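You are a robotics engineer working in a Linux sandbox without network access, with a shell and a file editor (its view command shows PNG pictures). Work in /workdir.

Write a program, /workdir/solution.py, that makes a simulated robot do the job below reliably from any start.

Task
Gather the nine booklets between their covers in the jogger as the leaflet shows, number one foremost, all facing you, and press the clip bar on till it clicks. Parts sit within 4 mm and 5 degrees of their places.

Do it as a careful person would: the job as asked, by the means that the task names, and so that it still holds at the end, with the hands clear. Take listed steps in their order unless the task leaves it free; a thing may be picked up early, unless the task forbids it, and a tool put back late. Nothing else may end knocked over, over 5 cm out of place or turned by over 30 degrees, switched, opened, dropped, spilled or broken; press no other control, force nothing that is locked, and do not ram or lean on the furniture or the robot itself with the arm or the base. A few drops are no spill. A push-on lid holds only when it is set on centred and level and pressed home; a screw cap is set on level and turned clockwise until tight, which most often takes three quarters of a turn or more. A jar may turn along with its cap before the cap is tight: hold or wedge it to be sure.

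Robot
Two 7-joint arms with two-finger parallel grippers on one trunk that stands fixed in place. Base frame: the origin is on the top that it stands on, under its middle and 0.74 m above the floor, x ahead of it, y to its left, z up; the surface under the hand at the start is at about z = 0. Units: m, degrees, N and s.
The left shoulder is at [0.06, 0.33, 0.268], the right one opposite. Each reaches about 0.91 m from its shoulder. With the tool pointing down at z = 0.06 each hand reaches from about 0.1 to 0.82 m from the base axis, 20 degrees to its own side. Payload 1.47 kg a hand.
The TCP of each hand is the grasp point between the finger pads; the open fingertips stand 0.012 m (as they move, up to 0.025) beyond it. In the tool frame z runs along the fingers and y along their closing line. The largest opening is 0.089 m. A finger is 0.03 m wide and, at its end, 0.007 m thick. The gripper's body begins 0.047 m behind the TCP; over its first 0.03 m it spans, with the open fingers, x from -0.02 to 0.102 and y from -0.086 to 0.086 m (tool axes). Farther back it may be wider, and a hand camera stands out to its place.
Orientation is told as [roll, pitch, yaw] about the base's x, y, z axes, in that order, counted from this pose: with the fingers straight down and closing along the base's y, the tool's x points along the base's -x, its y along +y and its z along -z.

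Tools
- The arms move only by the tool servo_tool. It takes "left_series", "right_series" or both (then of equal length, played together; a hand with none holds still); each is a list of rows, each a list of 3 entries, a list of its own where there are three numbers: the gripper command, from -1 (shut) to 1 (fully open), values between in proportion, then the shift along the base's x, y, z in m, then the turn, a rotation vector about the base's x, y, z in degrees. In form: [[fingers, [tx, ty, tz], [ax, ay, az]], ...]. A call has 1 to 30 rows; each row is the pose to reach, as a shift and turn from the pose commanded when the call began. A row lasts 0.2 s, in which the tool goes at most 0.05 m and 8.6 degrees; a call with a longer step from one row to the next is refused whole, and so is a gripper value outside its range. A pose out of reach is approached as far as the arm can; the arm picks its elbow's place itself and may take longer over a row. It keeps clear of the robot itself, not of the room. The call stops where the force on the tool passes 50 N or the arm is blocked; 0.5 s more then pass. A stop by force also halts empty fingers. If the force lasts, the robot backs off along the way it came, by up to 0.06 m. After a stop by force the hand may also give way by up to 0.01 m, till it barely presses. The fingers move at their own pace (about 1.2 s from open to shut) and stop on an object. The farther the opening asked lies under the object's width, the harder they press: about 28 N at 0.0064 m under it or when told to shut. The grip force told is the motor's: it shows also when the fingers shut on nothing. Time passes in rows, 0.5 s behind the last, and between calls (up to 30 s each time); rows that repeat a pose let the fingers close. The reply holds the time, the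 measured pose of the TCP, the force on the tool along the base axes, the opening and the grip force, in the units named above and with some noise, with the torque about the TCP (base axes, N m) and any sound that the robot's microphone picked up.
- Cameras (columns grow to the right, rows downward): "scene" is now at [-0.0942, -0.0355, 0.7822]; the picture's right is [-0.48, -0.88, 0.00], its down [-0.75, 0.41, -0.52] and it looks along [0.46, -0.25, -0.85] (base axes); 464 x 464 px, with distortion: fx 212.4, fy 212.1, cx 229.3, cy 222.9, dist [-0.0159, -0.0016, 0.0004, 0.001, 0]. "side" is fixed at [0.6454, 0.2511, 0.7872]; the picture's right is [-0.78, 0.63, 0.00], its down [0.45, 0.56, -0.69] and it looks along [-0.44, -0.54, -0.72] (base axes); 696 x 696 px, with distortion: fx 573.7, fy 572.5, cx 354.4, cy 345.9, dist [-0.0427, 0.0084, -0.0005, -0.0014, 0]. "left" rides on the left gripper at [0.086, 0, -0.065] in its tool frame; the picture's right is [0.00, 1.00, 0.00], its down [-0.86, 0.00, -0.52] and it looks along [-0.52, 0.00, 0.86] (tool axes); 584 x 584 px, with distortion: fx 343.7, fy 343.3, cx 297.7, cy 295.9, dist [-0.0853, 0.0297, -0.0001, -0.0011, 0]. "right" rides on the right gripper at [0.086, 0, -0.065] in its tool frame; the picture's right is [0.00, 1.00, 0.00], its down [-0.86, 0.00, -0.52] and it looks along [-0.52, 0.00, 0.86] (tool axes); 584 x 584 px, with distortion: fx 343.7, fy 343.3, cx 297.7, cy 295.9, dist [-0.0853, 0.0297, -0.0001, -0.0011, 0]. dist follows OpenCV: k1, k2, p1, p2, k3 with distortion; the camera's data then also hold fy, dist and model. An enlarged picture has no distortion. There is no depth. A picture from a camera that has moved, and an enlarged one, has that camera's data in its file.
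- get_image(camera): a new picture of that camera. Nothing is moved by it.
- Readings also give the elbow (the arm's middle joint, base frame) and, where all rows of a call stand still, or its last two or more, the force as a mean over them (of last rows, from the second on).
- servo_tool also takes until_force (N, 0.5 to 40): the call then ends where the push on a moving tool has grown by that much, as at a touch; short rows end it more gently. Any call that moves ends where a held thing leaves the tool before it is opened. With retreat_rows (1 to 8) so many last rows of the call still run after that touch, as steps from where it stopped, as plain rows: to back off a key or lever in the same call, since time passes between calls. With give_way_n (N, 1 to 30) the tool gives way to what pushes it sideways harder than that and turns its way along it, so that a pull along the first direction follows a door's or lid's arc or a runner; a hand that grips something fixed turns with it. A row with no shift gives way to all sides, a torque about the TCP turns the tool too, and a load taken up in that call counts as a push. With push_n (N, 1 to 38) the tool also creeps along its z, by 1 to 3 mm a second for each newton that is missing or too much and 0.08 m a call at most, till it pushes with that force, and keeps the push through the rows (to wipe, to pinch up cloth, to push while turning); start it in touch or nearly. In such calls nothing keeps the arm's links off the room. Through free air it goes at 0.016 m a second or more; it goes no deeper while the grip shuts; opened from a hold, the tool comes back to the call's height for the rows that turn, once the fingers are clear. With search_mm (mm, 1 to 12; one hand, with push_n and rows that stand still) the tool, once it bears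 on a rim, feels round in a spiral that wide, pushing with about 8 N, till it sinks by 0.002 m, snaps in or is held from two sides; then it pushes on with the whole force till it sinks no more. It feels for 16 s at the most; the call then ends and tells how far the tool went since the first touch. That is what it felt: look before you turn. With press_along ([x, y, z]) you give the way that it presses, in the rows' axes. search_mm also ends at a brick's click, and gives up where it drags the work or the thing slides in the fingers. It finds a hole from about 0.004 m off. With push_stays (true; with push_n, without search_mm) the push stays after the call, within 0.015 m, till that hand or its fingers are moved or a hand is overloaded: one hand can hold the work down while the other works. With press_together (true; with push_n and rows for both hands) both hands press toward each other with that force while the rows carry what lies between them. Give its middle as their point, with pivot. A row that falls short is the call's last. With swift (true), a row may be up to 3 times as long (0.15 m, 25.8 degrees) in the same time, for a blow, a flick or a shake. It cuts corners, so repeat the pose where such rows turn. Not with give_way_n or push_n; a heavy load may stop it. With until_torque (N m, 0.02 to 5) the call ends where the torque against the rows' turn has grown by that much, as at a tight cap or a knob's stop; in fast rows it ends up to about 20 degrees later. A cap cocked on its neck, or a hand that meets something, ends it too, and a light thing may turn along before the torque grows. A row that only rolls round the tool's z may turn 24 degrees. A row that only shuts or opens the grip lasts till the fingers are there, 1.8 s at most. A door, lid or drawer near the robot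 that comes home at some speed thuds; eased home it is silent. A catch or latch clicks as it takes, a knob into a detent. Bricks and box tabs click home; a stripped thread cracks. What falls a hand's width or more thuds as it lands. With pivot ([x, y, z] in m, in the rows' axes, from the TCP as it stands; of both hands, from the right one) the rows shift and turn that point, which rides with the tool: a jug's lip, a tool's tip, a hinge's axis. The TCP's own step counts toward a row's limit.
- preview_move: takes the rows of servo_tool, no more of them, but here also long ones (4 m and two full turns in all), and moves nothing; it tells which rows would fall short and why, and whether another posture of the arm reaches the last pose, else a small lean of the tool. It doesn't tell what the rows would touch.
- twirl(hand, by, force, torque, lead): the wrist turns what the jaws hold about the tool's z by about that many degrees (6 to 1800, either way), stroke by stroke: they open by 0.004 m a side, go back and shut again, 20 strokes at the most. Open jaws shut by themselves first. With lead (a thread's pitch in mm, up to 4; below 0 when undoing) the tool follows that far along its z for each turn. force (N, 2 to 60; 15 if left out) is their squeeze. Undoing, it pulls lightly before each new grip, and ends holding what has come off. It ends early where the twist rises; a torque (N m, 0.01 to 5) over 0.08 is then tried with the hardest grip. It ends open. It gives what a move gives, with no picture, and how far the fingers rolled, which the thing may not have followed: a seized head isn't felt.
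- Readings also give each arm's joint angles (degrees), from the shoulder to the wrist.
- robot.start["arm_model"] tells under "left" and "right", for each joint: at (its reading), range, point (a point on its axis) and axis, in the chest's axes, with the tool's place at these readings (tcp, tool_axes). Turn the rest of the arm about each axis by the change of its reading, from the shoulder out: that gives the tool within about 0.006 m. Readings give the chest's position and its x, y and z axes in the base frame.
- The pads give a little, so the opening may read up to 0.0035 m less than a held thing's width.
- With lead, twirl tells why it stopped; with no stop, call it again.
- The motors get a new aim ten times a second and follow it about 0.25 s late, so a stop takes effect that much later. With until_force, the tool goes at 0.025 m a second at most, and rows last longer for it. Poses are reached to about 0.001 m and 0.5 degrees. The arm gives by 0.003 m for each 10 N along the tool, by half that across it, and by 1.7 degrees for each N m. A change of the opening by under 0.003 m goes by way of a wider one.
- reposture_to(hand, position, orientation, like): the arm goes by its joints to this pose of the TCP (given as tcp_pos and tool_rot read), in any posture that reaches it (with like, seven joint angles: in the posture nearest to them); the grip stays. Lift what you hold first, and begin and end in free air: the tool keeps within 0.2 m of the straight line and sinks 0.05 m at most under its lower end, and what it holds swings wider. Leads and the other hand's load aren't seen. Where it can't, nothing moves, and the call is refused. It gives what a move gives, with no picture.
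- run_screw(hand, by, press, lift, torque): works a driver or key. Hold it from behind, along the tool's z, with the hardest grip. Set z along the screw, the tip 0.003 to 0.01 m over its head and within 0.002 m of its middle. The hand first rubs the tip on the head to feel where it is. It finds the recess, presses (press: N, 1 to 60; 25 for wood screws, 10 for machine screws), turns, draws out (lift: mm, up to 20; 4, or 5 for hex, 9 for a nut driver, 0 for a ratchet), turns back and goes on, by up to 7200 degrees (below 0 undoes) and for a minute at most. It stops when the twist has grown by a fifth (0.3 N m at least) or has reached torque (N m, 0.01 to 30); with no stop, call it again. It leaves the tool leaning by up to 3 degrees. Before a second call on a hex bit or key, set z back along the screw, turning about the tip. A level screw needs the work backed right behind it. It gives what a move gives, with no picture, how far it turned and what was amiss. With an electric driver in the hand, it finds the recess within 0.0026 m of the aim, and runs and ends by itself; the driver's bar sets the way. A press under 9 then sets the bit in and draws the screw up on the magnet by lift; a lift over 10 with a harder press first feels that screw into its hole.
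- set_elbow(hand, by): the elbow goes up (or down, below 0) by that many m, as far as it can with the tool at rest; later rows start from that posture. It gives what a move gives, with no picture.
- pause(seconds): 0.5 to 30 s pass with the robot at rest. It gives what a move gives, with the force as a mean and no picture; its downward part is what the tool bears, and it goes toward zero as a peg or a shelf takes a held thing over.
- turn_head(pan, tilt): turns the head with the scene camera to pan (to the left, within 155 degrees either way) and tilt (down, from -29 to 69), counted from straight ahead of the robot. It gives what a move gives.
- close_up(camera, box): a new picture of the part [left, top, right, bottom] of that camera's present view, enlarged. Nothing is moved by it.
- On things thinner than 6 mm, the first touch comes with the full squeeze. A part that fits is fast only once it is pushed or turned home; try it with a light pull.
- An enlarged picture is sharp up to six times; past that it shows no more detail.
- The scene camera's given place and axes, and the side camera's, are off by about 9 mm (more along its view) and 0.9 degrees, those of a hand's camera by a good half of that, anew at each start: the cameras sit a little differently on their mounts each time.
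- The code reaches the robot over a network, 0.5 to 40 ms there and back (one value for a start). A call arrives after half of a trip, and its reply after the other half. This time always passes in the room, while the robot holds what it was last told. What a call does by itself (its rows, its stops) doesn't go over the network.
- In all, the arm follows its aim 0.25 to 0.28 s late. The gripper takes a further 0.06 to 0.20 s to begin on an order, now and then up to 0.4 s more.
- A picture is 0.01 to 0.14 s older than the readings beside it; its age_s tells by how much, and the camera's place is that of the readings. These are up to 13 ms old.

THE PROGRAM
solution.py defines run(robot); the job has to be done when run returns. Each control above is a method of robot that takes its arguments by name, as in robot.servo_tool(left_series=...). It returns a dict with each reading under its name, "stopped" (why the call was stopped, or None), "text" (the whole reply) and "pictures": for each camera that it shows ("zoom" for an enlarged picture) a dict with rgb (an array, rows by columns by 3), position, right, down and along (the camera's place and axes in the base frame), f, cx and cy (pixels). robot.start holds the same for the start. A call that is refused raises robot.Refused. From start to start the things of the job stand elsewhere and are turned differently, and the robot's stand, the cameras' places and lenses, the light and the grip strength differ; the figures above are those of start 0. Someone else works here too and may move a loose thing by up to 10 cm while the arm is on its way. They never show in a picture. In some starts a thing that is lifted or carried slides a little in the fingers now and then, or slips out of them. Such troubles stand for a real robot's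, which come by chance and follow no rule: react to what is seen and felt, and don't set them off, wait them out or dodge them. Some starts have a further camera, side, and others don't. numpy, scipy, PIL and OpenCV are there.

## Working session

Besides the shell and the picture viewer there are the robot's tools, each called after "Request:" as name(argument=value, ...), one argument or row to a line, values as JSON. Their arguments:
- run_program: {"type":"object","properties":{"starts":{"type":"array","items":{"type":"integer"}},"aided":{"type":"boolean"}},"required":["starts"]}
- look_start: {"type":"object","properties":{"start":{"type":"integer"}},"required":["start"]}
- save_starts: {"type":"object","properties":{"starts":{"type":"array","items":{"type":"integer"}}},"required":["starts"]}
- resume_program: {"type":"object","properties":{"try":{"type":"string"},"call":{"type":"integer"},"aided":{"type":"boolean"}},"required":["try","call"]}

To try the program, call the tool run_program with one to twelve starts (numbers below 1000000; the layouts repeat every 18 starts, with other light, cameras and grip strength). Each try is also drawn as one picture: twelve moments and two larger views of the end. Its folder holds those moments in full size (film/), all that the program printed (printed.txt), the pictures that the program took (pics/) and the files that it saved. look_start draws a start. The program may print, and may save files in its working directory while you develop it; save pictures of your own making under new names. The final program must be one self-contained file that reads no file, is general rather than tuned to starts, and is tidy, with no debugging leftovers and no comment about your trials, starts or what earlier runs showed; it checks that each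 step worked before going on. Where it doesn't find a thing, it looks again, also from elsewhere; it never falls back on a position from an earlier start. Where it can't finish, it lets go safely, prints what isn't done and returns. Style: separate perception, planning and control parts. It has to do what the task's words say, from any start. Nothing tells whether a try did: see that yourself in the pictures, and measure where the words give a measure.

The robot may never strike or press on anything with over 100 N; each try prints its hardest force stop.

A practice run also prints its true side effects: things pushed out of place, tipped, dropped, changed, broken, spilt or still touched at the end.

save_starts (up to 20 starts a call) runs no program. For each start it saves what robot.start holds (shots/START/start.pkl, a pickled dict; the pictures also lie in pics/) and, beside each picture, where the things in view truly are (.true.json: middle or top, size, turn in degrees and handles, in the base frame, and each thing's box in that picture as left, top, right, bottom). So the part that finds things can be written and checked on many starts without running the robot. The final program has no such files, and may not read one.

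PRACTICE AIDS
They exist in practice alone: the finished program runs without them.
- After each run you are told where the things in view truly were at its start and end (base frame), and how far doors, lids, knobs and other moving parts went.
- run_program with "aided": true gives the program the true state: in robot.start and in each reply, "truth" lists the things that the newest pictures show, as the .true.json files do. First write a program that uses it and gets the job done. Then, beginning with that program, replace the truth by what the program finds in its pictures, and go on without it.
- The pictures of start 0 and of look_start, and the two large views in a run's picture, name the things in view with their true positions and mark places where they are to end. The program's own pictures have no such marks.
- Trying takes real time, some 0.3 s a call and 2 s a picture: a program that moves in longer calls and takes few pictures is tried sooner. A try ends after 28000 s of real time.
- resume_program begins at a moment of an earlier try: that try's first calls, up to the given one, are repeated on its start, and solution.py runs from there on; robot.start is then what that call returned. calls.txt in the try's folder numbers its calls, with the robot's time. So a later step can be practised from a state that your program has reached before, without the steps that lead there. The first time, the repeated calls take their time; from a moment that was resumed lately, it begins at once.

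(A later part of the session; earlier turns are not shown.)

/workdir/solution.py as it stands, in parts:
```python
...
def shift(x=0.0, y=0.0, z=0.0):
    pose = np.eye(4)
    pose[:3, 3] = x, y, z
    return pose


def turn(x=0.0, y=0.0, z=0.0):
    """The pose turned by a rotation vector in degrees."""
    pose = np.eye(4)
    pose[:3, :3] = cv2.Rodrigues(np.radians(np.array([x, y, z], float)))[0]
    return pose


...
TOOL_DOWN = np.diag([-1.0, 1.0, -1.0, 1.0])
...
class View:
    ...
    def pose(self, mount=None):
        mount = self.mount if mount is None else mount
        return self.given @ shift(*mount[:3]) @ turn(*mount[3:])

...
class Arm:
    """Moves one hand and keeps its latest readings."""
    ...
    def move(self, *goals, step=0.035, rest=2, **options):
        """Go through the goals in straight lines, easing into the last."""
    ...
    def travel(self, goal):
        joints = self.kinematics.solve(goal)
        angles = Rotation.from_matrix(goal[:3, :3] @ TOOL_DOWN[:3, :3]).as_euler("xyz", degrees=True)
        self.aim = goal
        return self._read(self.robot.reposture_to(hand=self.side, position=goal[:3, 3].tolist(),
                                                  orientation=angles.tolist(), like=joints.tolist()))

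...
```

Request:
run_program(
  starts=[8],
  aided=true,
)

```text
start 8: the program ran to its end; ended at 543 s after 258 calls; force stops 0; side effects: none; picture: runs/009_start8/film.png
truly, at the start (base frame, m): paper jogger middle [0.35, -0.097, 0.082], turned -69.0 degrees; back cover middle [0.42, -0.372, 0.113], turned -112.0 degrees; cells booklet middle [0.374, 0.171, 0.113], turned -116.0 degrees; tissues booklet middle [0.386, -0.358, 0.113], turned -112.0 degrees; computing booklet middle [0.438, 0.139, 0.113], turned -116.0 degrees; statistics booklet middle [0.32, -0.331, 0.113], turned -112.0 degrees; rainfall booklet middle [0.487, -0.399, 0.113], turned -112.0 degrees; chemistry booklet middle [0.31, 0.203, 0.113], turned -116.0 degrees; banking booklet middle [0.453, -0.385, 0.113], turned -112.0 degrees; biology booklet middle [0.406, 0.155, 0.113], turned -116.0 degrees; plants booklet middle [0.353, -0.344, 0.113], turned -112.0 degrees; front cover middle [0.342, 0.187, 0.113], turned -116.0 degrees; clip bar middle [0.177, -0.028, 0.011], turned -98.0 degrees; long slotted stand middle [0.396, -0.362, 0.024], turned -112.0 degrees; short slotted stand middle [0.367, 0.175, 0.024], turned -116.0 degrees; leaflet middle [0.654, -0.173, 0.133], turned -89.0 degrees
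truly, at the end (base frame, m): paper jogger middle [0.35, -0.097, 0.082], turned -69.0 degrees; back cover middle [0.42, -0.372, 0.113], turned -112.0 degrees; cells booklet middle [0.381, 0.168, 0.113], turned -117.0 degrees; tissues booklet middle [0.386, -0.358, 0.113], turned -112.0 degrees; computing booklet middle [0.445, 0.136, 0.113], turned -117.0 degrees; statistics booklet middle [0.32, -0.331, 0.113], turned -112.0 degrees; rainfall booklet middle [0.487, -0.399, 0.113], turned -112.0 degrees; chemistry booklet middle [0.316, 0.2, 0.113], turned -117.0 degrees; banking booklet middle [0.453, -0.385, 0.113], turned -112.0 degrees; biology booklet middle [0.413, 0.152, 0.113], turned -117.0 degrees; plants booklet middle [0.353, -0.344, 0.113], turned -112.0 degrees; front cover middle [0.349, 0.184, 0.113], turned -117.0 degrees; clip bar middle [0.177, -0.028, 0.011], turned -98.0 degrees; short slotted stand middle [0.373, 0.172, 0.024], turned -117.0 degrees
left (0.213, -0.261, -112) ['ok92', 'ok92', 'ok108', 'ok108', 'ok115', 'ok115']
left (0.106, -0.164, -58) ['left ha', 'left ha', 'left ha', 'left ha', 'left ha', 'ok140']
left (0.109, -0.162, -97) ['left ha', 'left ha', 'ok137', 'left ha', 'ok144', 'ok144']
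left (0.199, -0.22, -84) ['ok104', 'ok104', 'ok123', 'ok123', 'ok132', 'ok132']
left (0.206, -0.229, -109) ['ok101', 'ok101', 'ok116', 'ok116', 'ok123', 'ok123']
left (0.113, -0.129, -60) ['ok130', 'ok130', 'ok141', 'ok141', 'left ha', 'ok147']
left (0.197, -0.184, -93) ['ok113', 'ok113', 'ok129', 'ok129', 'ok136', 'ok136']
left (0.182, -0.136, -63) ['ok125', 'ok125', 'ok140', 'ok140', 'ok146', 'ok146']
left (0.246, -0.167, -88) ['ok114', 'ok114', 'ok129', 'ok129', 'ok136', 'ok136']
left (0.115, -0.065, -66) ['ok143', 'ok143', 'ok152', 'ok152', 'ok157', 'ok157']
left (0.142, -0.095, -99) ['ok136', 'ok136', 'ok146', 'ok146', 'ok152', 'ok152']
right (0.213, -0.261, -112) ['noik', 'noik', 'ok174', 'ok174', 'ok167', 'ok167']
right (0.106, -0.164, -58) ['noik', 'noik', 'ok174', 'ok174', 'right h', 'ok167']
right (0.109, -0.162, -97) ['noik', 'noik', 'ok170', 'noik', 'ok162', 'noik']
right (0.199, -0.22, -84) ['noik', 'noik', 'ok175', 'ok175', 'ok169', 'ok168']
right (0.206, -0.229, -109) ['noik', 'noik', 'ok171', 'ok171', 'ok164', 'ok164']
right (0.113, -0.129, -60) ['noik', 'noik', 'ok167', 'ok167', 'right h', 'ok160']
right (0.197, -0.184, -93) ['noik', 'noik', 'ok168', 'ok168', 'ok161', 'ok161']
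right (0.182, -0.136, -63) ['ok177', 'ok177', 'ok165', 'ok165', 'ok160', 'ok160']
right (0.246, -0.167, -88) ['ok173', 'ok173', 'ok160', 'ok160', 'ok154', 'ok154']
right (0.115, -0.065, -66) ['ok169', 'ok169', 'ok154', 'ok154', 'ok146', 'ok146']
right (0.142, -0.095, -99) ['ok173', 'ok173', 'ok156', 'ok156', 'ok148', 'noik']
[-1.4  0.7  0.4] [ 0.0003 -0.0869  0.0297]
[-3.4  1.3  1.2] [-0.0001 -0.1023  0.0513]
```

```bash
cd /workdir; grep -n "until_force" runs/009_start8/trace.txt | cut -c1-260; grep preview runs/009_start8/trace.txt | grep -v "every row" | head -3; grep -c REFUSED runs/009_start8/trace.txt; head -12 runs/009_start8/trace.txt | cut -c1-200; cat > dev/t3.py <<'E'
def run(robot):
    A={s:Arm(robot,s) for s in('left','right')}
    H={s:shift(.33,np.sign(a.kinematics.shoulder[1])*.27,.5)@turn(z=180)@turn(y=28)@TOOL_DOWN for s,a in A.items()}
    for s,a in sorted(A.items(),key=lambda i:i[1].pose[1,3]*np.sign(i[1].kinematics.shoulder[1])):
        P=shift(z=.42-a.pose[2,3])@a.pose
        d=H[s][:3,3]-P[:3,3];d*=min(1,.12/np.linalg.norm(d))
        a.move(shift(*d)@P,rest=0);a.travel(H[s])
    for s,a in A.items():
        a.move(a.aim)
        robot.get_image(camera=s)
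E
cat src/*.py dev/t3.py dev/trace.py > solution.py
```

```text
274:252 servo r 516.6 {'until_force': 10} [0.2564,-0.1341,0.0304] [0.0,0.0,-68.9] [0.6,0.5,-0.1] [0.0,-0.03,-0.02] 0.0 21.5 [44,-10,1,168,0,22,-66]  
275:253 servo r 519.4 {'until_force': 15} [0.2689,-0.1291,0.0297] [-0.3,-0.1,-68.7] [-1.4,0.7,0.4] [-0.01,0.01,-0.02] 0.0 21.2 [44,-7,0,165,0,22,-68] STOP ['stopped in row 12 (right hand): the force on the tool changed by as much as was asked']
279:256 servo r 535.9 {'until_force': 10} [0.255,0.2312,0.0496] [20.0,-0.3,-116.6] [-0.3,0.6,-0.3] [0.02,0.0,0.02] 0.0 21.4 [76,40,1,91,-24,57,28]  
280:257 servo r 539.8 {'until_force': 15} [0.2754,0.2213,0.0513] [19.9,-0.2,-116.5] [-3.4,1.3,1.2] [0.01,0.01,-0.01] 0.0 21.4 [74,39,1,93,-25,55,27]  
26 preview_move {} ['left hand would fall short: row 1, 2, 3, 4, 5, 6, 7, 8, 9, 10 (row 1: the arm would meet the other arm; short by 0.019 m and 0.0 degrees; another posture of the arm reaches the last pose)']
28 preview_move {} ['left hand would fall short: row 1, 2, 3, 4, 5, 6, 7, 8, 9, 10 (row 1: the arm would meet the other arm; short by 0.02 m and 0.0 degrees; another posture of the arm reaches the last pose)']
30 preview_move {} ['left hand would fall short: row 1, 2, 3, 4, 5, 6, 7, 8, 9, 10 (row 1: the arm would meet the other arm; short by 0.004 m and 0.0 degrees; another posture of the arm reaches the last pose)']
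0
1 servo l 2.0  [0.3179,0.0408,0.45] [0.0,0.0,0.1] [0.2,0.8,0.4] [0.03,0.05,0.03] 0.0887 0.1 [34,-13,12,94,3,99,-134]  
2 repos l 5.6  [0.3303,0.2796,0.5001] [0.0,28.0,179.9] [-0.1,-0.1,0.1] [0.01,-0.06,-0.01] 0.0887 0.0 [17,-52,0,121,-8,84,16]  
3 get_image {'camera': 'left'} 
4 servo l 7.6  [0.3303,0.2796,0.5] [-0.1,27.9,179.9] [0.6,0.1,-0.2] [-0.01,-0.02,-0.01] 0.0503 0.1 [17,-52,0,121,-8,84,16]  
5 repos l 9.2  [0.18,0.3299,0.8543] [-0.1,79.9,-180.0] [-0.3,-0.1,-0.2] [-0.03,0.02,-0.02] 0.0503 0.1 [0,-55,0,80,0,75,0]  
6 servo r 11.4  [0.4571,-0.4617,0.4494] [0.0,-0.1,0.1] [0.0,0.3,0.6] [0.02,0.03,-0.01] 0.0888 0.0 [-67,-10,42,88,7,100,156]  
7 repos r 14.8  [0.3303,-0.2796,0.5002] [-0.1,28.0,-180.0] [-0.2,-0.1,0.4] [0.01,-0.02,0.03] 0.0888 0.1 [17,-52,0,121,-8,84,16]  
8 get_image {'camera': 'right'} 
9 servo r 16.5  [0.3303,-0.2796,0.5001] [-0.1,27.9,180.0] [-0.1,1.2,-0.6] [0.0,0.0,0.02] 0.05 0.0 [17,-52,0,121,-8,84,16]  
10 repos r 18.8  [0.1829,-0.3298,0.8537] [-1.1,79.9,178.9] [0.3,-1.1,-0.6] [-0.02,-0.01,0.0] 0.05 0.1 [0,-55,0,80,0,75,0]  
11 get_image {'camera': 'scene'} 
12 repos l 21.1  [0.33,0.2802,0.501] [0.1,28.2,-180.0] [0.9,0.4,0.8] [0.02,0.0,0.0] 0.0503 0.1 [17,-52,0,121,-8,84,16]  
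```

Request:
run_program(
  starts=[0,1,4,6,10,14,15,16],
  aided=true,
)

```text
start 0: the program ran to its end; ended at 13 s after 8 calls; force stops 0; side effects: none; picture: runs/010_start0/film.png
truly, at the start (base frame, m): paper jogger middle [0.378, -0.243, 0.082], turned -86.0 degrees; back cover middle [0.265, -0.48, 0.113], turned -92.0 degrees; cells booklet middle [0.395, -0.015, 0.113], turned -89.0 degrees; tissues booklet middle [0.229, -0.478, 0.113], turned -92.0 degrees; computing booklet middle [0.467, -0.014, 0.113], turned -89.0 degrees; statistics booklet middle [0.157, -0.475, 0.113], turned -92.0 degrees; rainfall booklet middle [0.337, -0.483, 0.113], turned -92.0 degrees; chemistry booklet middle [0.323, -0.017, 0.113], turned -89.0 degrees; banking booklet middle [0.301, -0.482, 0.113], turned -92.0 degrees; biology booklet middle [0.431, -0.015, 0.113], turned -89.0 degrees; plants booklet middle [0.193, -0.477, 0.113], turned -92.0 degrees; front cover middle [0.36, -0.016, 0.113], turned -89.0 degrees; clip bar middle [0.182, -0.136, 0.011], turned -63.0 degrees; short slotted stand middle [0.387, -0.016, 0.024], turned -89.0 degrees; leaflet middle [0.6, -0.102, 0.133], turned -89.0 degrees; long slotted stand middle [0.239, -0.479, 0.024], turned -92.0 degrees
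truly, at the end (base frame, m): paper jogger middle [0.378, -0.243, 0.082], turned -86.0 degrees; back cover middle [0.265, -0.48, 0.113], turned -92.0 degrees; cells booklet middle [0.395, -0.015, 0.113], turned -89.0 degrees; tissues booklet middle [0.229, -0.478, 0.113], turned -92.0 degrees; computing booklet middle [0.467, -0.014, 0.113], turned -89.0 degrees; statistics booklet middle [0.157, -0.475, 0.113], turned -92.0 degrees; rainfall booklet middle [0.337, -0.483, 0.113], turned -92.0 degrees; chemistry booklet middle [0.323, -0.017, 0.113], turned -89.0 degrees; banking booklet middle [0.301, -0.482, 0.113], turned -92.0 degrees; biology booklet middle [0.431, -0.015, 0.113], turned -89.0 degrees; plants booklet middle [0.193, -0.477, 0.113], turned -92.0 degrees; front cover middle [0.36, -0.016, 0.113], turned -89.0 degrees; clip bar middle [0.182, -0.136, 0.011], turned -63.0 degrees

start 1: the program ran to its end; ended at 14 s after 8 calls; force stops 0; side effects: none; picture: runs/010_start1/film.png
truly, at the start (base frame, m): paper jogger middle [0.392, -0.206, 0.082], turned 107.0 degrees; back cover middle [0.304, -0.503, 0.113], turned -103.0 degrees; cells booklet middle [0.255, 0.051, 0.113], turned -98.0 degrees; tissues booklet middle [0.268, -0.495, 0.113], turned -103.0 degrees; computing booklet middle [0.326, 0.041, 0.113], turned -98.0 degrees; statistics booklet middle [0.198, -0.479, 0.113], turned -103.0 degrees; rainfall booklet middle [0.374, -0.518, 0.113], turned -103.0 degrees; chemistry booklet middle [0.183, 0.061, 0.113], turned -98.0 degrees; banking booklet middle [0.338, -0.51, 0.113], turned -103.0 degrees; biology booklet middle [0.29, 0.046, 0.113], turned -98.0 degrees; plants booklet middle [0.233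, -0.487, 0.113], turned -103.0 degrees; front cover middle [0.219, 0.056, 0.113], turned -98.0 degrees; clip bar middle [0.242, -0.175, 0.011], turned -90.0 degrees; leaflet middle [0.655, -0.175, 0.133], turned -89.0 degrees; short slotted stand middle [0.247, 0.052, 0.024], turned -98.0 degrees
truly, at the end (base frame, m): paper jogger middle [0.392, -0.206, 0.082], turned 107.0 degrees; back cover middle [0.304, -0.503, 0.113], turned -103.0 degrees; cells booklet middle [0.255, 0.051, 0.113], turned -98.0 degrees; tissues booklet middle [0.268, -0.495, 0.113], turned -103.0 degrees; computing booklet middle [0.326, 0.041, 0.113], turned -98.0 degrees; statistics booklet middle [0.198, -0.479, 0.113], turned -103.0 degrees; rainfall booklet middle [0.374, -0.518, 0.113], turned -103.0 degrees; chemistry booklet middle [0.183, 0.061, 0.113], turned -98.0 degrees; banking booklet middle [0.338, -0.51, 0.113], turned -103.0 degrees; biology booklet middle [0.29, 0.046, 0.113], turned -98.0 degrees; plants booklet middle [0.233, -0.487, 0.113], turned -103.0 degrees; front cover middle [0.219, 0.056, 0.113], turned -98.0 degrees; clip bar middle [0.242, -0.175, 0.011], turned -90.0 degrees

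start 4: the program ran to its end; ended at 13 s after 8 calls; force stops 0; side effects: none; picture: runs/010_start4/film.png
truly, at the start (base frame, m): paper jogger middle [0.339, -0.173, 0.082], turned -93.0 degrees; back cover middle [0.312, -0.458, 0.113], turned -126.0 degrees; cells booklet middle [0.31, 0.063, 0.113], turned -77.0 degrees; tissues booklet middle [0.283, -0.437, 0.113], turned -126.0 degrees; computing booklet middle [0.38, 0.079, 0.113], turned -77.0 degrees; statistics booklet middle [0.225, -0.394, 0.113], turned -126.0 degrees; rainfall booklet middle [0.37, -0.501, 0.113], turned -126.0 degrees; chemistry booklet middle [0.24, 0.047, 0.113], turned -77.0 degrees; banking booklet middle [0.341, -0.48, 0.113], turned -126.0 degrees; biology booklet middle [0.345, 0.071, 0.113], turned -77.0 degrees; plants booklet middle [0.254, -0.415, 0.113], turned -126.0 degrees; front cover middle [0.275, 0.055, 0.113], turned -77.0 degrees; clip bar middle [0.142, -0.095, 0.011], turned -99.0 degrees; leaflet middle [0.572, -0.209, 0.133], turned -95.0 degrees; short slotted stand middle [0.302, 0.061, 0.024], turned -77.0 degrees; long slotted stand middle [0.291, -0.443, 0.024], turned -126.0 degrees
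truly, at the end (base frame, m): paper jogger middle [0.339, -0.173, 0.082], turned -93.0 degrees; back cover middle [0.312, -0.458, 0.113], turned -126.0 degrees; cells booklet middle [0.31, 0.063, 0.113], turned -77.0 degrees; tissues booklet middle [0.283, -0.437, 0.113], turned -126.0 degrees; computing booklet middle [0.38, 0.079, 0.113], turned -77.0 degrees; statistics booklet middle [0.225, -0.394, 0.113], turned -126.0 degrees; rainfall booklet middle [0.37, -0.501, 0.113], turned -126.0 degrees; chemistry booklet middle [0.24, 0.047, 0.113], turned -77.0 degrees; banking booklet middle [0.341, -0.48, 0.113], turned -126.0 degrees; biology booklet middle [0.345, 0.071, 0.113], turned -77.0 degrees; plants booklet middle [0.254, -0.415, 0.113], turned -126.0 degrees; front cover middle [0.275, 0.055, 0.113], turned -77.0 degrees; clip bar middle [0.142, -0.095, 0.011], turned -99.0 degrees

start 6: the program ran to its end; ended at 15 s after 8 calls; force stops 0; side effects: none; picture: runs/010_start6/film.png
truly, at the start (base frame, m): paper jogger middle [0.277, -0.202, 0.082], turned -90.0 degrees; back cover middle [0.373, -0.417, 0.113], turned -88.0 degrees; cells booklet middle [0.252, 0.088, 0.113], turned -91.0 degrees; tissues booklet middle [0.336, -0.418, 0.113], turned -88.0 degrees; computing booklet middle [0.324, 0.087, 0.113], turned -91.0 degrees; statistics booklet middle [0.264, -0.419, 0.113], turned -88.0 degrees; rainfall booklet middle [0.444, -0.415, 0.113], turned -88.0 degrees; chemistry booklet middle [0.18, 0.09, 0.113], turned -91.0 degrees; banking booklet middle [0.408, -0.416, 0.113], turned -88.0 degrees; biology booklet middle [0.288, 0.088, 0.113], turned -91.0 degrees; plants booklet middle [0.3, -0.419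, 0.113], turned -88.0 degrees; front cover middle [0.216, 0.089, 0.113], turned -91.0 degrees; clip bar middle [0.106, -0.164, 0.011], turned -58.0 degrees; leaflet middle [0.546, -0.026, 0.133], turned -78.0 degrees; long slotted stand middle [0.346, -0.417, 0.024], turned -88.0 degrees; short slotted stand middle [0.244, 0.089, 0.024], turned -91.0 degrees
truly, at the end (base frame, m): paper jogger middle [0.277, -0.202, 0.082], turned -90.0 degrees; back cover middle [0.373, -0.417, 0.113], turned -88.0 degrees; cells booklet middle [0.252, 0.088, 0.113], turned -91.0 degrees; tissues booklet middle [0.336, -0.418, 0.113], turned -88.0 degrees; computing booklet middle [0.324, 0.087, 0.113], turned -91.0 degrees; statistics booklet middle [0.264, -0.419, 0.113], turned -88.0 degrees; rainfall booklet middle [0.444, -0.415, 0.113], turned -88.0 degrees; chemistry booklet middle [0.18, 0.09, 0.113], turned -91.0 degrees; banking booklet middle [0.408, -0.416, 0.113], turned -88.0 degrees; biology booklet middle [0.288, 0.088, 0.113], turned -91.0 degrees; plants booklet middle [0.3, -0.419, 0.113], turned -88.0 degrees; front cover middle [0.216, 0.089, 0.113], turned -91.0 degrees; clip bar middle [0.106, -0.164, 0.011], turned -58.0 degrees

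start 10: the program ran to its end; ended at 14 s after 8 calls; force stops 0; side effects: none; picture: runs/010_start10/film.png
truly, at the start (base frame, m): paper jogger middle [0.385, -0.176, 0.082], turned -179.0 degrees; back cover middle [0.351, -0.425, 0.113], turned -64.0 degrees; cells booklet middle [0.222, 0.047, 0.113], turned -110.0 degrees; tissues booklet middle [0.319, -0.441, 0.113], turned -64.0 degrees; computing booklet middle [0.29, 0.022, 0.113], turned -110.0 degrees; statistics booklet middle [0.254, -0.472, 0.113], turned -64.0 degrees; rainfall booklet middle [0.416, -0.394, 0.113], turned -64.0 degrees; chemistry booklet middle [0.154, 0.071, 0.113], turned -110.0 degrees; banking booklet middle [0.384, -0.41, 0.113], turned -64.0 degrees; biology booklet middle [0.256, 0.034, 0.113], turned -110.0 degrees; plants booklet middle [0.286, -0.456, 0.113], turned -64.0 degrees; front cover middle [0.189, 0.058, 0.113], turned -110.0 degrees; clip bar middle [0.246, -0.167, 0.011], turned -88.0 degrees; long slotted stand middle [0.328, -0.437, 0.024], turned -64.0 degrees; leaflet middle [0.665, -0.311, 0.133], turned -94.0 degrees; short slotted stand middle [0.215, 0.049, 0.024], turned -110.0 degrees
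truly, at the end (base frame, m): paper jogger middle [0.385, -0.176, 0.082], turned -179.0 degrees; back cover middle [0.351, -0.425, 0.113], turned -64.0 degrees; cells booklet middle [0.222, 0.047, 0.113], turned -110.0 degrees; tissues booklet middle [0.319, -0.441, 0.113], turned -64.0 degrees; computing booklet middle [0.29, 0.022, 0.113], turned -110.0 degrees; statistics booklet middle [0.254, -0.472, 0.113], turned -64.0 degrees; rainfall booklet middle [0.416, -0.394, 0.113], turned -64.0 degrees; chemistry booklet middle [0.154, 0.071, 0.113], turned -110.0 degrees; banking booklet middle [0.384, -0.41, 0.113], turned -64.0 degrees; biology booklet middle [0.256, 0.034, 0.113], turned -110.0 degrees; plants booklet middle [0.286, -0.456, 0.113], turned -64.0 degrees; front cover middle [0.189, 0.058, 0.113], turned -110.0 degrees; clip bar middle [0.246, -0.167, 0.011], turned -88.0 degrees

start 14: the program ran to its end; ended at 14 s after 8 calls; force stops 0; side effects: none; picture: runs/010_start14/film.png
truly, at the start (base frame, m): paper jogger middle [0.316, 0.162, 0.082], turned -79.0 degrees; back cover middle [0.376, -0.148, 0.113], turned -121.0 degrees; cells booklet middle [0.3, 0.432, 0.113], turned -113.0 degrees; tissues booklet middle [0.345, -0.129, 0.113], turned -121.0 degrees; computing booklet middle [0.367, 0.405, 0.113], turned -113.0 degrees; statistics booklet middle [0.283, -0.091, 0.113], turned -121.0 degrees; rainfall booklet middle [0.437, -0.185, 0.113], turned -121.0 degrees; chemistry booklet middle [0.234, 0.46, 0.113], turned -113.0 degrees; banking booklet middle [0.406, -0.166, 0.113], turned -121.0 degrees; biology booklet middle [0.334, 0.419, 0.113], turned -113.0 degrees; plants booklet middle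 [0.314, -0.11, 0.113], turned -121.0 degrees; front cover middle [0.268, 0.446, 0.113], turned -113.0 degrees; clip bar middle [0.158, 0.121, 0.011], turned -92.0 degrees; leaflet middle [0.619, 0.091, 0.133], turned -87.0 degrees; long slotted stand middle [0.353, -0.134, 0.024], turned -121.0 degrees; short slotted stand middle [0.293, 0.435, 0.024], turned -113.0 degrees
truly, at the end (base frame, m): paper jogger middle [0.316, 0.162, 0.082], turned -79.0 degrees; back cover middle [0.376, -0.148, 0.113], turned -121.0 degrees; cells booklet middle [0.3, 0.432, 0.113], turned -113.0 degrees; tissues booklet middle [0.345, -0.129, 0.113], turned -121.0 degrees; computing booklet middle [0.367, 0.405, 0.113], turned -113.0 degrees; statistics booklet middle [0.283, -0.091, 0.113], turned -121.0 degrees; rainfall booklet middle [0.437, -0.185, 0.113], turned -121.0 degrees; chemistry booklet middle [0.234, 0.46, 0.113], turned -113.0 degrees; banking booklet middle [0.406, -0.166, 0.113], turned -121.0 degrees; biology booklet middle [0.334, 0.419, 0.113], turned -113.0 degrees; plants booklet middle [0.314, -0.11, 0.113], turned -121.0 degrees; front cover middle [0.268, 0.446, 0.113], turned -113.0 degrees; clip bar middle [0.158, 0.121, 0.011], turned -92.0 degrees

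start 15: the program ran to its end; ended at 14 s after 8 calls; force stops 0; side effects: none; picture: runs/010_start15/film.png
truly, at the start (base frame, m): paper jogger middle [0.354, -0.207, 0.082], turned 80.0 degrees; back cover middle [0.306, -0.493, 0.113], turned -122.0 degrees; cells booklet middle [0.354, 0.075, 0.113], turned -62.0 degrees; tissues booklet middle [0.275, -0.473, 0.113], turned -122.0 degrees; computing booklet middle [0.417, 0.109, 0.113], turned -62.0 degrees; statistics booklet middle [0.214, -0.435, 0.113], turned -122.0 degrees; rainfall booklet middle [0.367, -0.53, 0.113], turned -122.0 degrees; chemistry booklet middle [0.29, 0.041, 0.113], turned -62.0 degrees; banking booklet middle [0.336, -0.511, 0.113], turned -122.0 degrees; biology booklet middle [0.386, 0.092, 0.113], turned -62.0 degrees; plants booklet middle [0.244, -0.454, 0.113], turned -122.0 degrees; front cover middle [0.323, 0.059, 0.113], turned -62.0 degrees; clip bar middle [0.202, -0.216, 0.011], turned -81.0 degrees; leaflet middle [0.619, -0.285, 0.133], turned -89.0 degrees; short slotted stand middle [0.347, 0.072, 0.024], turned -62.0 degrees; long slotted stand middle [0.283, -0.479, 0.024], turned -122.0 degrees
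truly, at the end (base frame, m): paper jogger middle [0.354, -0.207, 0.082], turned 80.0 degrees; back cover middle [0.306, -0.493, 0.113], turned -122.0 degrees; cells booklet middle [0.354, 0.075, 0.113], turned -62.0 degrees; tissues booklet middle [0.275, -0.473, 0.113], turned -122.0 degrees; computing booklet middle [0.417, 0.109, 0.113], turned -62.0 degrees; statistics booklet middle [0.214, -0.435, 0.113], turned -122.0 degrees; rainfall booklet middle [0.367, -0.53, 0.113], turned -122.0 degrees; chemistry booklet middle [0.29, 0.041, 0.113], turned -62.0 degrees; banking booklet middle [0.336, -0.511, 0.113], turned -122.0 degrees; biology booklet middle [0.386, 0.092, 0.113], turned -62.0 degrees; plants booklet middle [0.244, -0.454, 0.113], turned -122.0 degrees; front cover middle [0.323, 0.059, 0.113], turned -62.0 degrees; clip bar middle [0.202, -0.216, 0.011], turned -81.0 degrees

start 16: the program ran to its end; ended at 14 s after 8 calls; force stops 0; side effects: none; picture: runs/010_start16/film.png
truly, at the start (base frame, m): paper jogger middle [0.391, -0.217, 0.082], turned -162.0 degrees; back cover middle [0.278, -0.459, 0.113], turned -54.0 degrees; cells booklet middle [0.399, 0.064, 0.113], turned -74.0 degrees; tissues booklet middle [0.248, -0.481, 0.113], turned -54.0 degrees; computing booklet middle [0.468, 0.084, 0.113], turned -74.0 degrees; statistics booklet middle [0.19, -0.523, 0.113], turned -54.0 degrees; rainfall booklet middle [0.336, -0.417, 0.113], turned -54.0 degrees; chemistry booklet middle [0.33, 0.045, 0.113], turned -74.0 degrees; banking booklet middle [0.307, -0.438, 0.113], turned -54.0 degrees; biology booklet middle [0.434, 0.074, 0.113], turned -74.0 degrees; plants booklet middle [0.219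, -0.502, 0.113], turned -54.0 degrees; front cover middle [0.365, 0.055, 0.113], turned -74.0 degrees; clip bar middle [0.206, -0.229, 0.011], turned -109.0 degrees; long slotted stand middle [0.257, -0.475, 0.024], turned -54.0 degrees; short slotted stand middle [0.391, 0.062, 0.024], turned -74.0 degrees; leaflet middle [0.629, -0.324, 0.133], turned -89.0 degrees
truly, at the end (base frame, m): paper jogger middle [0.391, -0.217, 0.082], turned -162.0 degrees; back cover middle [0.278, -0.459, 0.113], turned -54.0 degrees; cells booklet middle [0.399, 0.064, 0.113], turned -74.0 degrees; tissues booklet middle [0.248, -0.481, 0.113], turned -54.0 degrees; computing booklet middle [0.468, 0.084, 0.113], turned -74.0 degrees; statistics booklet middle [0.19, -0.523, 0.113], turned -54.0 degrees; rainfall booklet middle [0.336, -0.417, 0.113], turned -54.0 degrees; chemistry booklet middle [0.33, 0.045, 0.113], turned -74.0 degrees; banking booklet middle [0.307, -0.438, 0.113], turned -54.0 degrees; biology booklet middle [0.434, 0.074, 0.113], turned -74.0 degrees; plants booklet middle [0.219, -0.502, 0.113], turned -54.0 degrees; front cover middle [0.365, 0.055, 0.113], turned -74.0 degrees; clip bar middle [0.206, -0.229, 0.011], turned -109.0 degrees
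```

```bash
cd /workdir && ls -la . src dev runs && cat src/00_head.py src/10_geometry.py src/20_shapes.py
```

```text
.:
total 60
drwxr-xr-x  9 agent agent  4096 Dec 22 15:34 .
drwxr-xr-x 22 root  root   4096 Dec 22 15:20 ..
drwxr-xr-x  2 agent agent  4096 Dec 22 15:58 dev
drwxr-xr-x  2 agent agent  4096 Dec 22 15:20 pics
drwxr-xr-x 18 agent agent  4096 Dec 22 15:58 runs
drwxr-xr-x 20 agent agent  4096 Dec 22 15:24 shots
-rw-r--r--  1 agent agent 21676 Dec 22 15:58 solution.py
drwxr-xr-x  2 agent agent  4096 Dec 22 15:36 src
drwxr-xr-x  3 agent agent  4096 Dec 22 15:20 start0
drwxr-xr-x  2 agent agent  4096 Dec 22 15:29 v

dev:
total 40
drwxr-xr-x 2 agent agent 4096 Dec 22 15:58 .
drwxr-xr-x 9 agent agent 4096 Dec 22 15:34 ..
-rw-r--r-- 1 agent agent 2800 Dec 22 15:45 aided1.py
-rw-r--r-- 1 agent agent 1304 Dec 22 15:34 dv.py
-rw-r--r-- 1 agent agent 2487 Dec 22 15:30 lib0.py
-rw-r--r-- 1 agent agent  526 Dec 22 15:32 mont.py
-rw-r--r-- 1 agent agent  609 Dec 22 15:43 t1.py
-rw-r--r-- 1 agent agent 2420 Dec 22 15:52 t2.py
-rw-r--r-- 1 agent agent  514 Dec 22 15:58 t3.py
-rw-r--r-- 1 agent agent 1800 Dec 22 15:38 trace.py

runs:
total 72
drwxr-xr-x 18 agent agent 4096 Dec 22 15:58 .
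drwxr-xr-x  9 agent agent 4096 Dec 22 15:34 ..
drwxr-xr-x  3 agent agent 4096 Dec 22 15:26 002_start7
drwxr-xr-x  4 agent agent 4096 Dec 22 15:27 003_start7
drwxr-xr-x  4 agent agent 4096 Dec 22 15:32 004_start8
drwxr-xr-x  4 agent agent 4096 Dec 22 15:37 005_start8
drwxr-xr-x  4 agent agent 4096 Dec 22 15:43 006_start8
drwxr-xr-x  4 agent agent 4096 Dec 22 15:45 007_start8
drwxr-xr-x  4 agent agent 4096 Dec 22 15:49 008_start8
drwxr-xr-x  4 agent agent 4096 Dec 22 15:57 009_start8
drwxr-xr-x  4 agent agent 4096 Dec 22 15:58 010_start0
drwxr-xr-x  4 agent agent 4096 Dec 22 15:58 010_start1
drwxr-xr-x  4 agent agent 4096 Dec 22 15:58 010_start10
drwxr-xr-x  4 agent agent 4096 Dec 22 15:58 010_start14
drwxr-xr-x  4 agent agent 4096 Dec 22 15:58 010_start15
drwxr-xr-x  4 agent agent 4096 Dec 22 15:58 010_start16
drwxr-xr-x  4 agent agent 4096 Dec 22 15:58 010_start4
drwxr-xr-x  4 agent agent 4096 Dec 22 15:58 010_start6

src:
total 36
drwxr-xr-x 2 agent agent 4096 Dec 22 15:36 .
drwxr-xr-x 9 agent agent 4096 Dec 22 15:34 ..
-rw-r--r-- 1 agent agent  524 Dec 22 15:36 00_head.py
-rw-r--r-- 1 agent agent 2774 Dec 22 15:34 10_geometry.py
-rw-r--r-- 1 agent agent 2758 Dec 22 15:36 20_shapes.py
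-rw-r--r-- 1 agent agent 6994 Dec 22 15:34 30_view.py
-rw-r--r-- 1 agent agent 2513 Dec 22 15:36 50_kin.py
-rw-r--r-- 1 agent agent 3799 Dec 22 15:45 60_arm.py
"""Gather nine booklets between their covers in a paper jogger and press the clip bar on.

The hand cameras find the things by fitting their known shapes to the edges in the pictures.
Each sheet is drawn from its stand by the top edge, stood against the pack and let lean back.
"""

import itertools
from dataclasses import dataclass

import cv2
import numpy as np
from scipy.optimize import linear_sum_assignment
from scipy.spatial.transform import Rotation


class Trouble(Exception):
    """A step did not work out."""


# --------------------------------------------------------------------------------------
# Geometry: poses are 4 x 4 matrices, solids are hexahedra given by their eight corners
# --------------------------------------------------------------------------------------

CORNER_BITS = np.array([[i & 1, i >> 1 & 1, i >> 2 & 1] for i in range(8)])
EDGES = np.array([(i, i | b) for b in (1, 2, 4) for i in range(8) if not i & b])
FACES = np.array([(0, 2, 6, 4), (1, 3, 7, 5), (0, 1, 5, 4), (2, 3, 7, 6), (0, 1, 3, 2), (4, 5, 7, 6)])


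def unit(v):
    return v / (np.linalg.norm(v, axis=-1, keepdims=True) + 1e-12)


def wrap(angle, period=360.0):
    return (angle + period / 2) % period - period / 2


def shift(x=0.0, y=0.0, z=0.0):
    pose = np.eye(4)
    pose[:3, 3] = x, y, z
    return pose


def turn(x=0.0, y=0.0, z=0.0):
    """The pose turned by a rotation vector in degrees."""
    pose = np.eye(4)
    pose[:3, :3] = cv2.Rodrigues(np.radians(np.array([x, y, z], float)))[0]
    return pose


def rotation_vector(matrix):
    return Rotation.from_matrix(matrix[:3, :3]).as_rotvec(degrees=True)


def on_table(place):
    """The pose of a thing standing at (x, y, yaw)."""
    return shift(place[0], place[1]) @ turn(z=place[2])


def moved(pose, points):
    return np.asarray(points, float) @ pose[:3, :3].T + pose[:3, 3]


def box(xs, ys, zs):
    return np.array([xs, ys, zs], float)[np.arange(3), CORNER_BITS]


def tapered(lower, upper):
    """A solid between two level rectangles, each given as (xs, ys, z)."""
    return np.vstack([box(xs, ys, (z, z))[:4] for xs, ys, z in (lower, upper)])


def mirrored(solid, axis):
    return solid * (1 - 2 * np.eye(3)[axis])


def face_planes(solids):
    quads = solids[:, FACES]
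    normals = unit(np.cross(quads[:, :, 2] - quads[:, :, 0], quads[:, :, 3] - quads[:, :, 1]))
    middles = quads.mean(2)
    normals *= np.sign(((middles - solids.mean(1, keepdims=True)) * normals).sum(-1, keepdims=True))
    return normals, (normals * middles).sum(-1)


def hidden(points, eye, solids):
    """Which of the points are screened from the eye by one of the solids."""
    normals, offsets = face_planes(solids)
    here = np.einsum("nk,sfk->nsf", points, normals) - offsets + 1e-4
    rate = (normals @ eye - offsets + 1e-4) - here
    crossing = -here / np.where(np.abs(rate) < 1e-12, 1e-12, rate)
    enter = np.where(rate < 0, crossing, 0.0).max(-1)
    leave = np.where(rate >= 0, crossing, 1.0).min(-1)
    return (np.maximum(enter, 0) < np.minimum(leave, 1)).any(-1)


def clearance(points, solids):
    """A lower bound of the distance between the points and the solids, negative inside."""
    normals, offsets = face_planes(solids)
    return (np.einsum("nk,sfk->nsf", points, normals) - offsets).max(-1).min()


# --------------------------------------------------------------------------------------
# The things' shapes, in their own axes: x to the right as seen from the front, y back, z up
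# --------------------------------------------------------------------------------------

SHEET_WIDTH, SHEET_HEIGHT = 0.148, 0.21
BOOKLET_THICKNESS, COVER_THICKNESS = 0.0024, 0.002
SLOT_PITCH, STAND_HEIGHT = 0.036, 0.048
BAR_HEIGHT, BAR_WIDTH, BAR_WALL = 0.022, 0.0285, 0.002

# The jogger's tray: its origin lies where the shelf meets the leaning back plate.
TRAY = shift(0, -0.0085, 0.022) @ turn(x=-20)

TOOL_DOWN = np.diag([-1.0, 1.0, -1.0, 1.0])
CAMERA_ON_TOOL = np.array([[0, -0.856, -0.517, 0.086], [1, 0, 0, 0], [0, -0.517, 0.856, -0.065], [0, 0, 0, 1]])
MOUNT_SPREAD = np.array([0.004, 0.004, 0.006, 0.5, 0.5, 0.5])
FULL_OPENING = 0.089


def jogger_shape():
    depth = (-0.0505, 0.005)
    sides = [box((0.0755, 0.0815), depth, (0, 0.056)),
             tapered(((0.0755, 0.0815), depth, 0.056), ((0.081, 0.0815), depth, 0.075))]
    tray = [box((-0.0755, 0.0755), (0, 0.0048), (0, 0.15)), box((-0.0815, 0.0815), depth, (-0.0052, 0))]
    tray += sides + [mirrored(side, 0) for side in sides]
    strut = tapered(((0.0573, 0.0631), (-0.0085, 0.0716), 0.012), ((0.0573, 0.0631), (0.0361, 0.0371), 0.1335))
    return np.array([box((-0.1, 0.1), (-0.0807, 0.0807), (0, 0.012)), *moved(TRAY, tray), strut, mirrored(strut, 0)])


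def bar_shape():
    length, width = (-0.076, 0.076), (-BAR_WIDTH / 2, BAR_WIDTH / 2)
    return np.array([box(length, width, (0.007, BAR_HEIGHT)),
                     tapered(((-0.0755, 0.0755), (-0.0178, 0.0178), 0), ((-0.0755, 0.0755), width, 0.007)),
                     tapered(((-0.0797, 0.0797), (-0.0127, 0.0127), 0), (length, (-0.0127, 0.0127), 0.007))])


def sheet_shape(thickness):
    return box((-SHEET_WIDTH / 2, SHEET_WIDTH / 2), (-thickness / 2, thickness / 2), (0, SHEET_HEIGHT))


def stand_shape(slots):
    half = slots * SLOT_PITCH / 2 + 0.002
    return box((-0.083, 0.083), (-half, half), (0, STAND_HEIGHT))


def slot_pose(slots, slot):
    """Where a sheet rests in a stand."""
    return shift(0, SLOT_PITCH * (slot - (slots - 1) / 2) - 0.0016, 0.008) @ turn(x=-5.2)


def finger_shape(opening):
    """Generous hulls of the two fingers with their links, in the tool's axes."""
    inner = opening / 2
    tip = 0.027 - 0.013 * (opening / FULL_OPENING) ** 2
    pad = tapered(((-0.018, 0.018), (inner - 0.002, inner + 0.022), tip - 0.06),
                  ((-0.017, 0.017), (inner - 0.002, inner + 0.009), tip))
    links = box((-0.022, 0.022), (inner, inner + 0.045), (-0.075, tip - 0.045))
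    return np.array([pad, links, mirrored(pad, 1), mirrored(links, 1)])


JOGGER, BAR = jogger_shape(), bar_shape()
```

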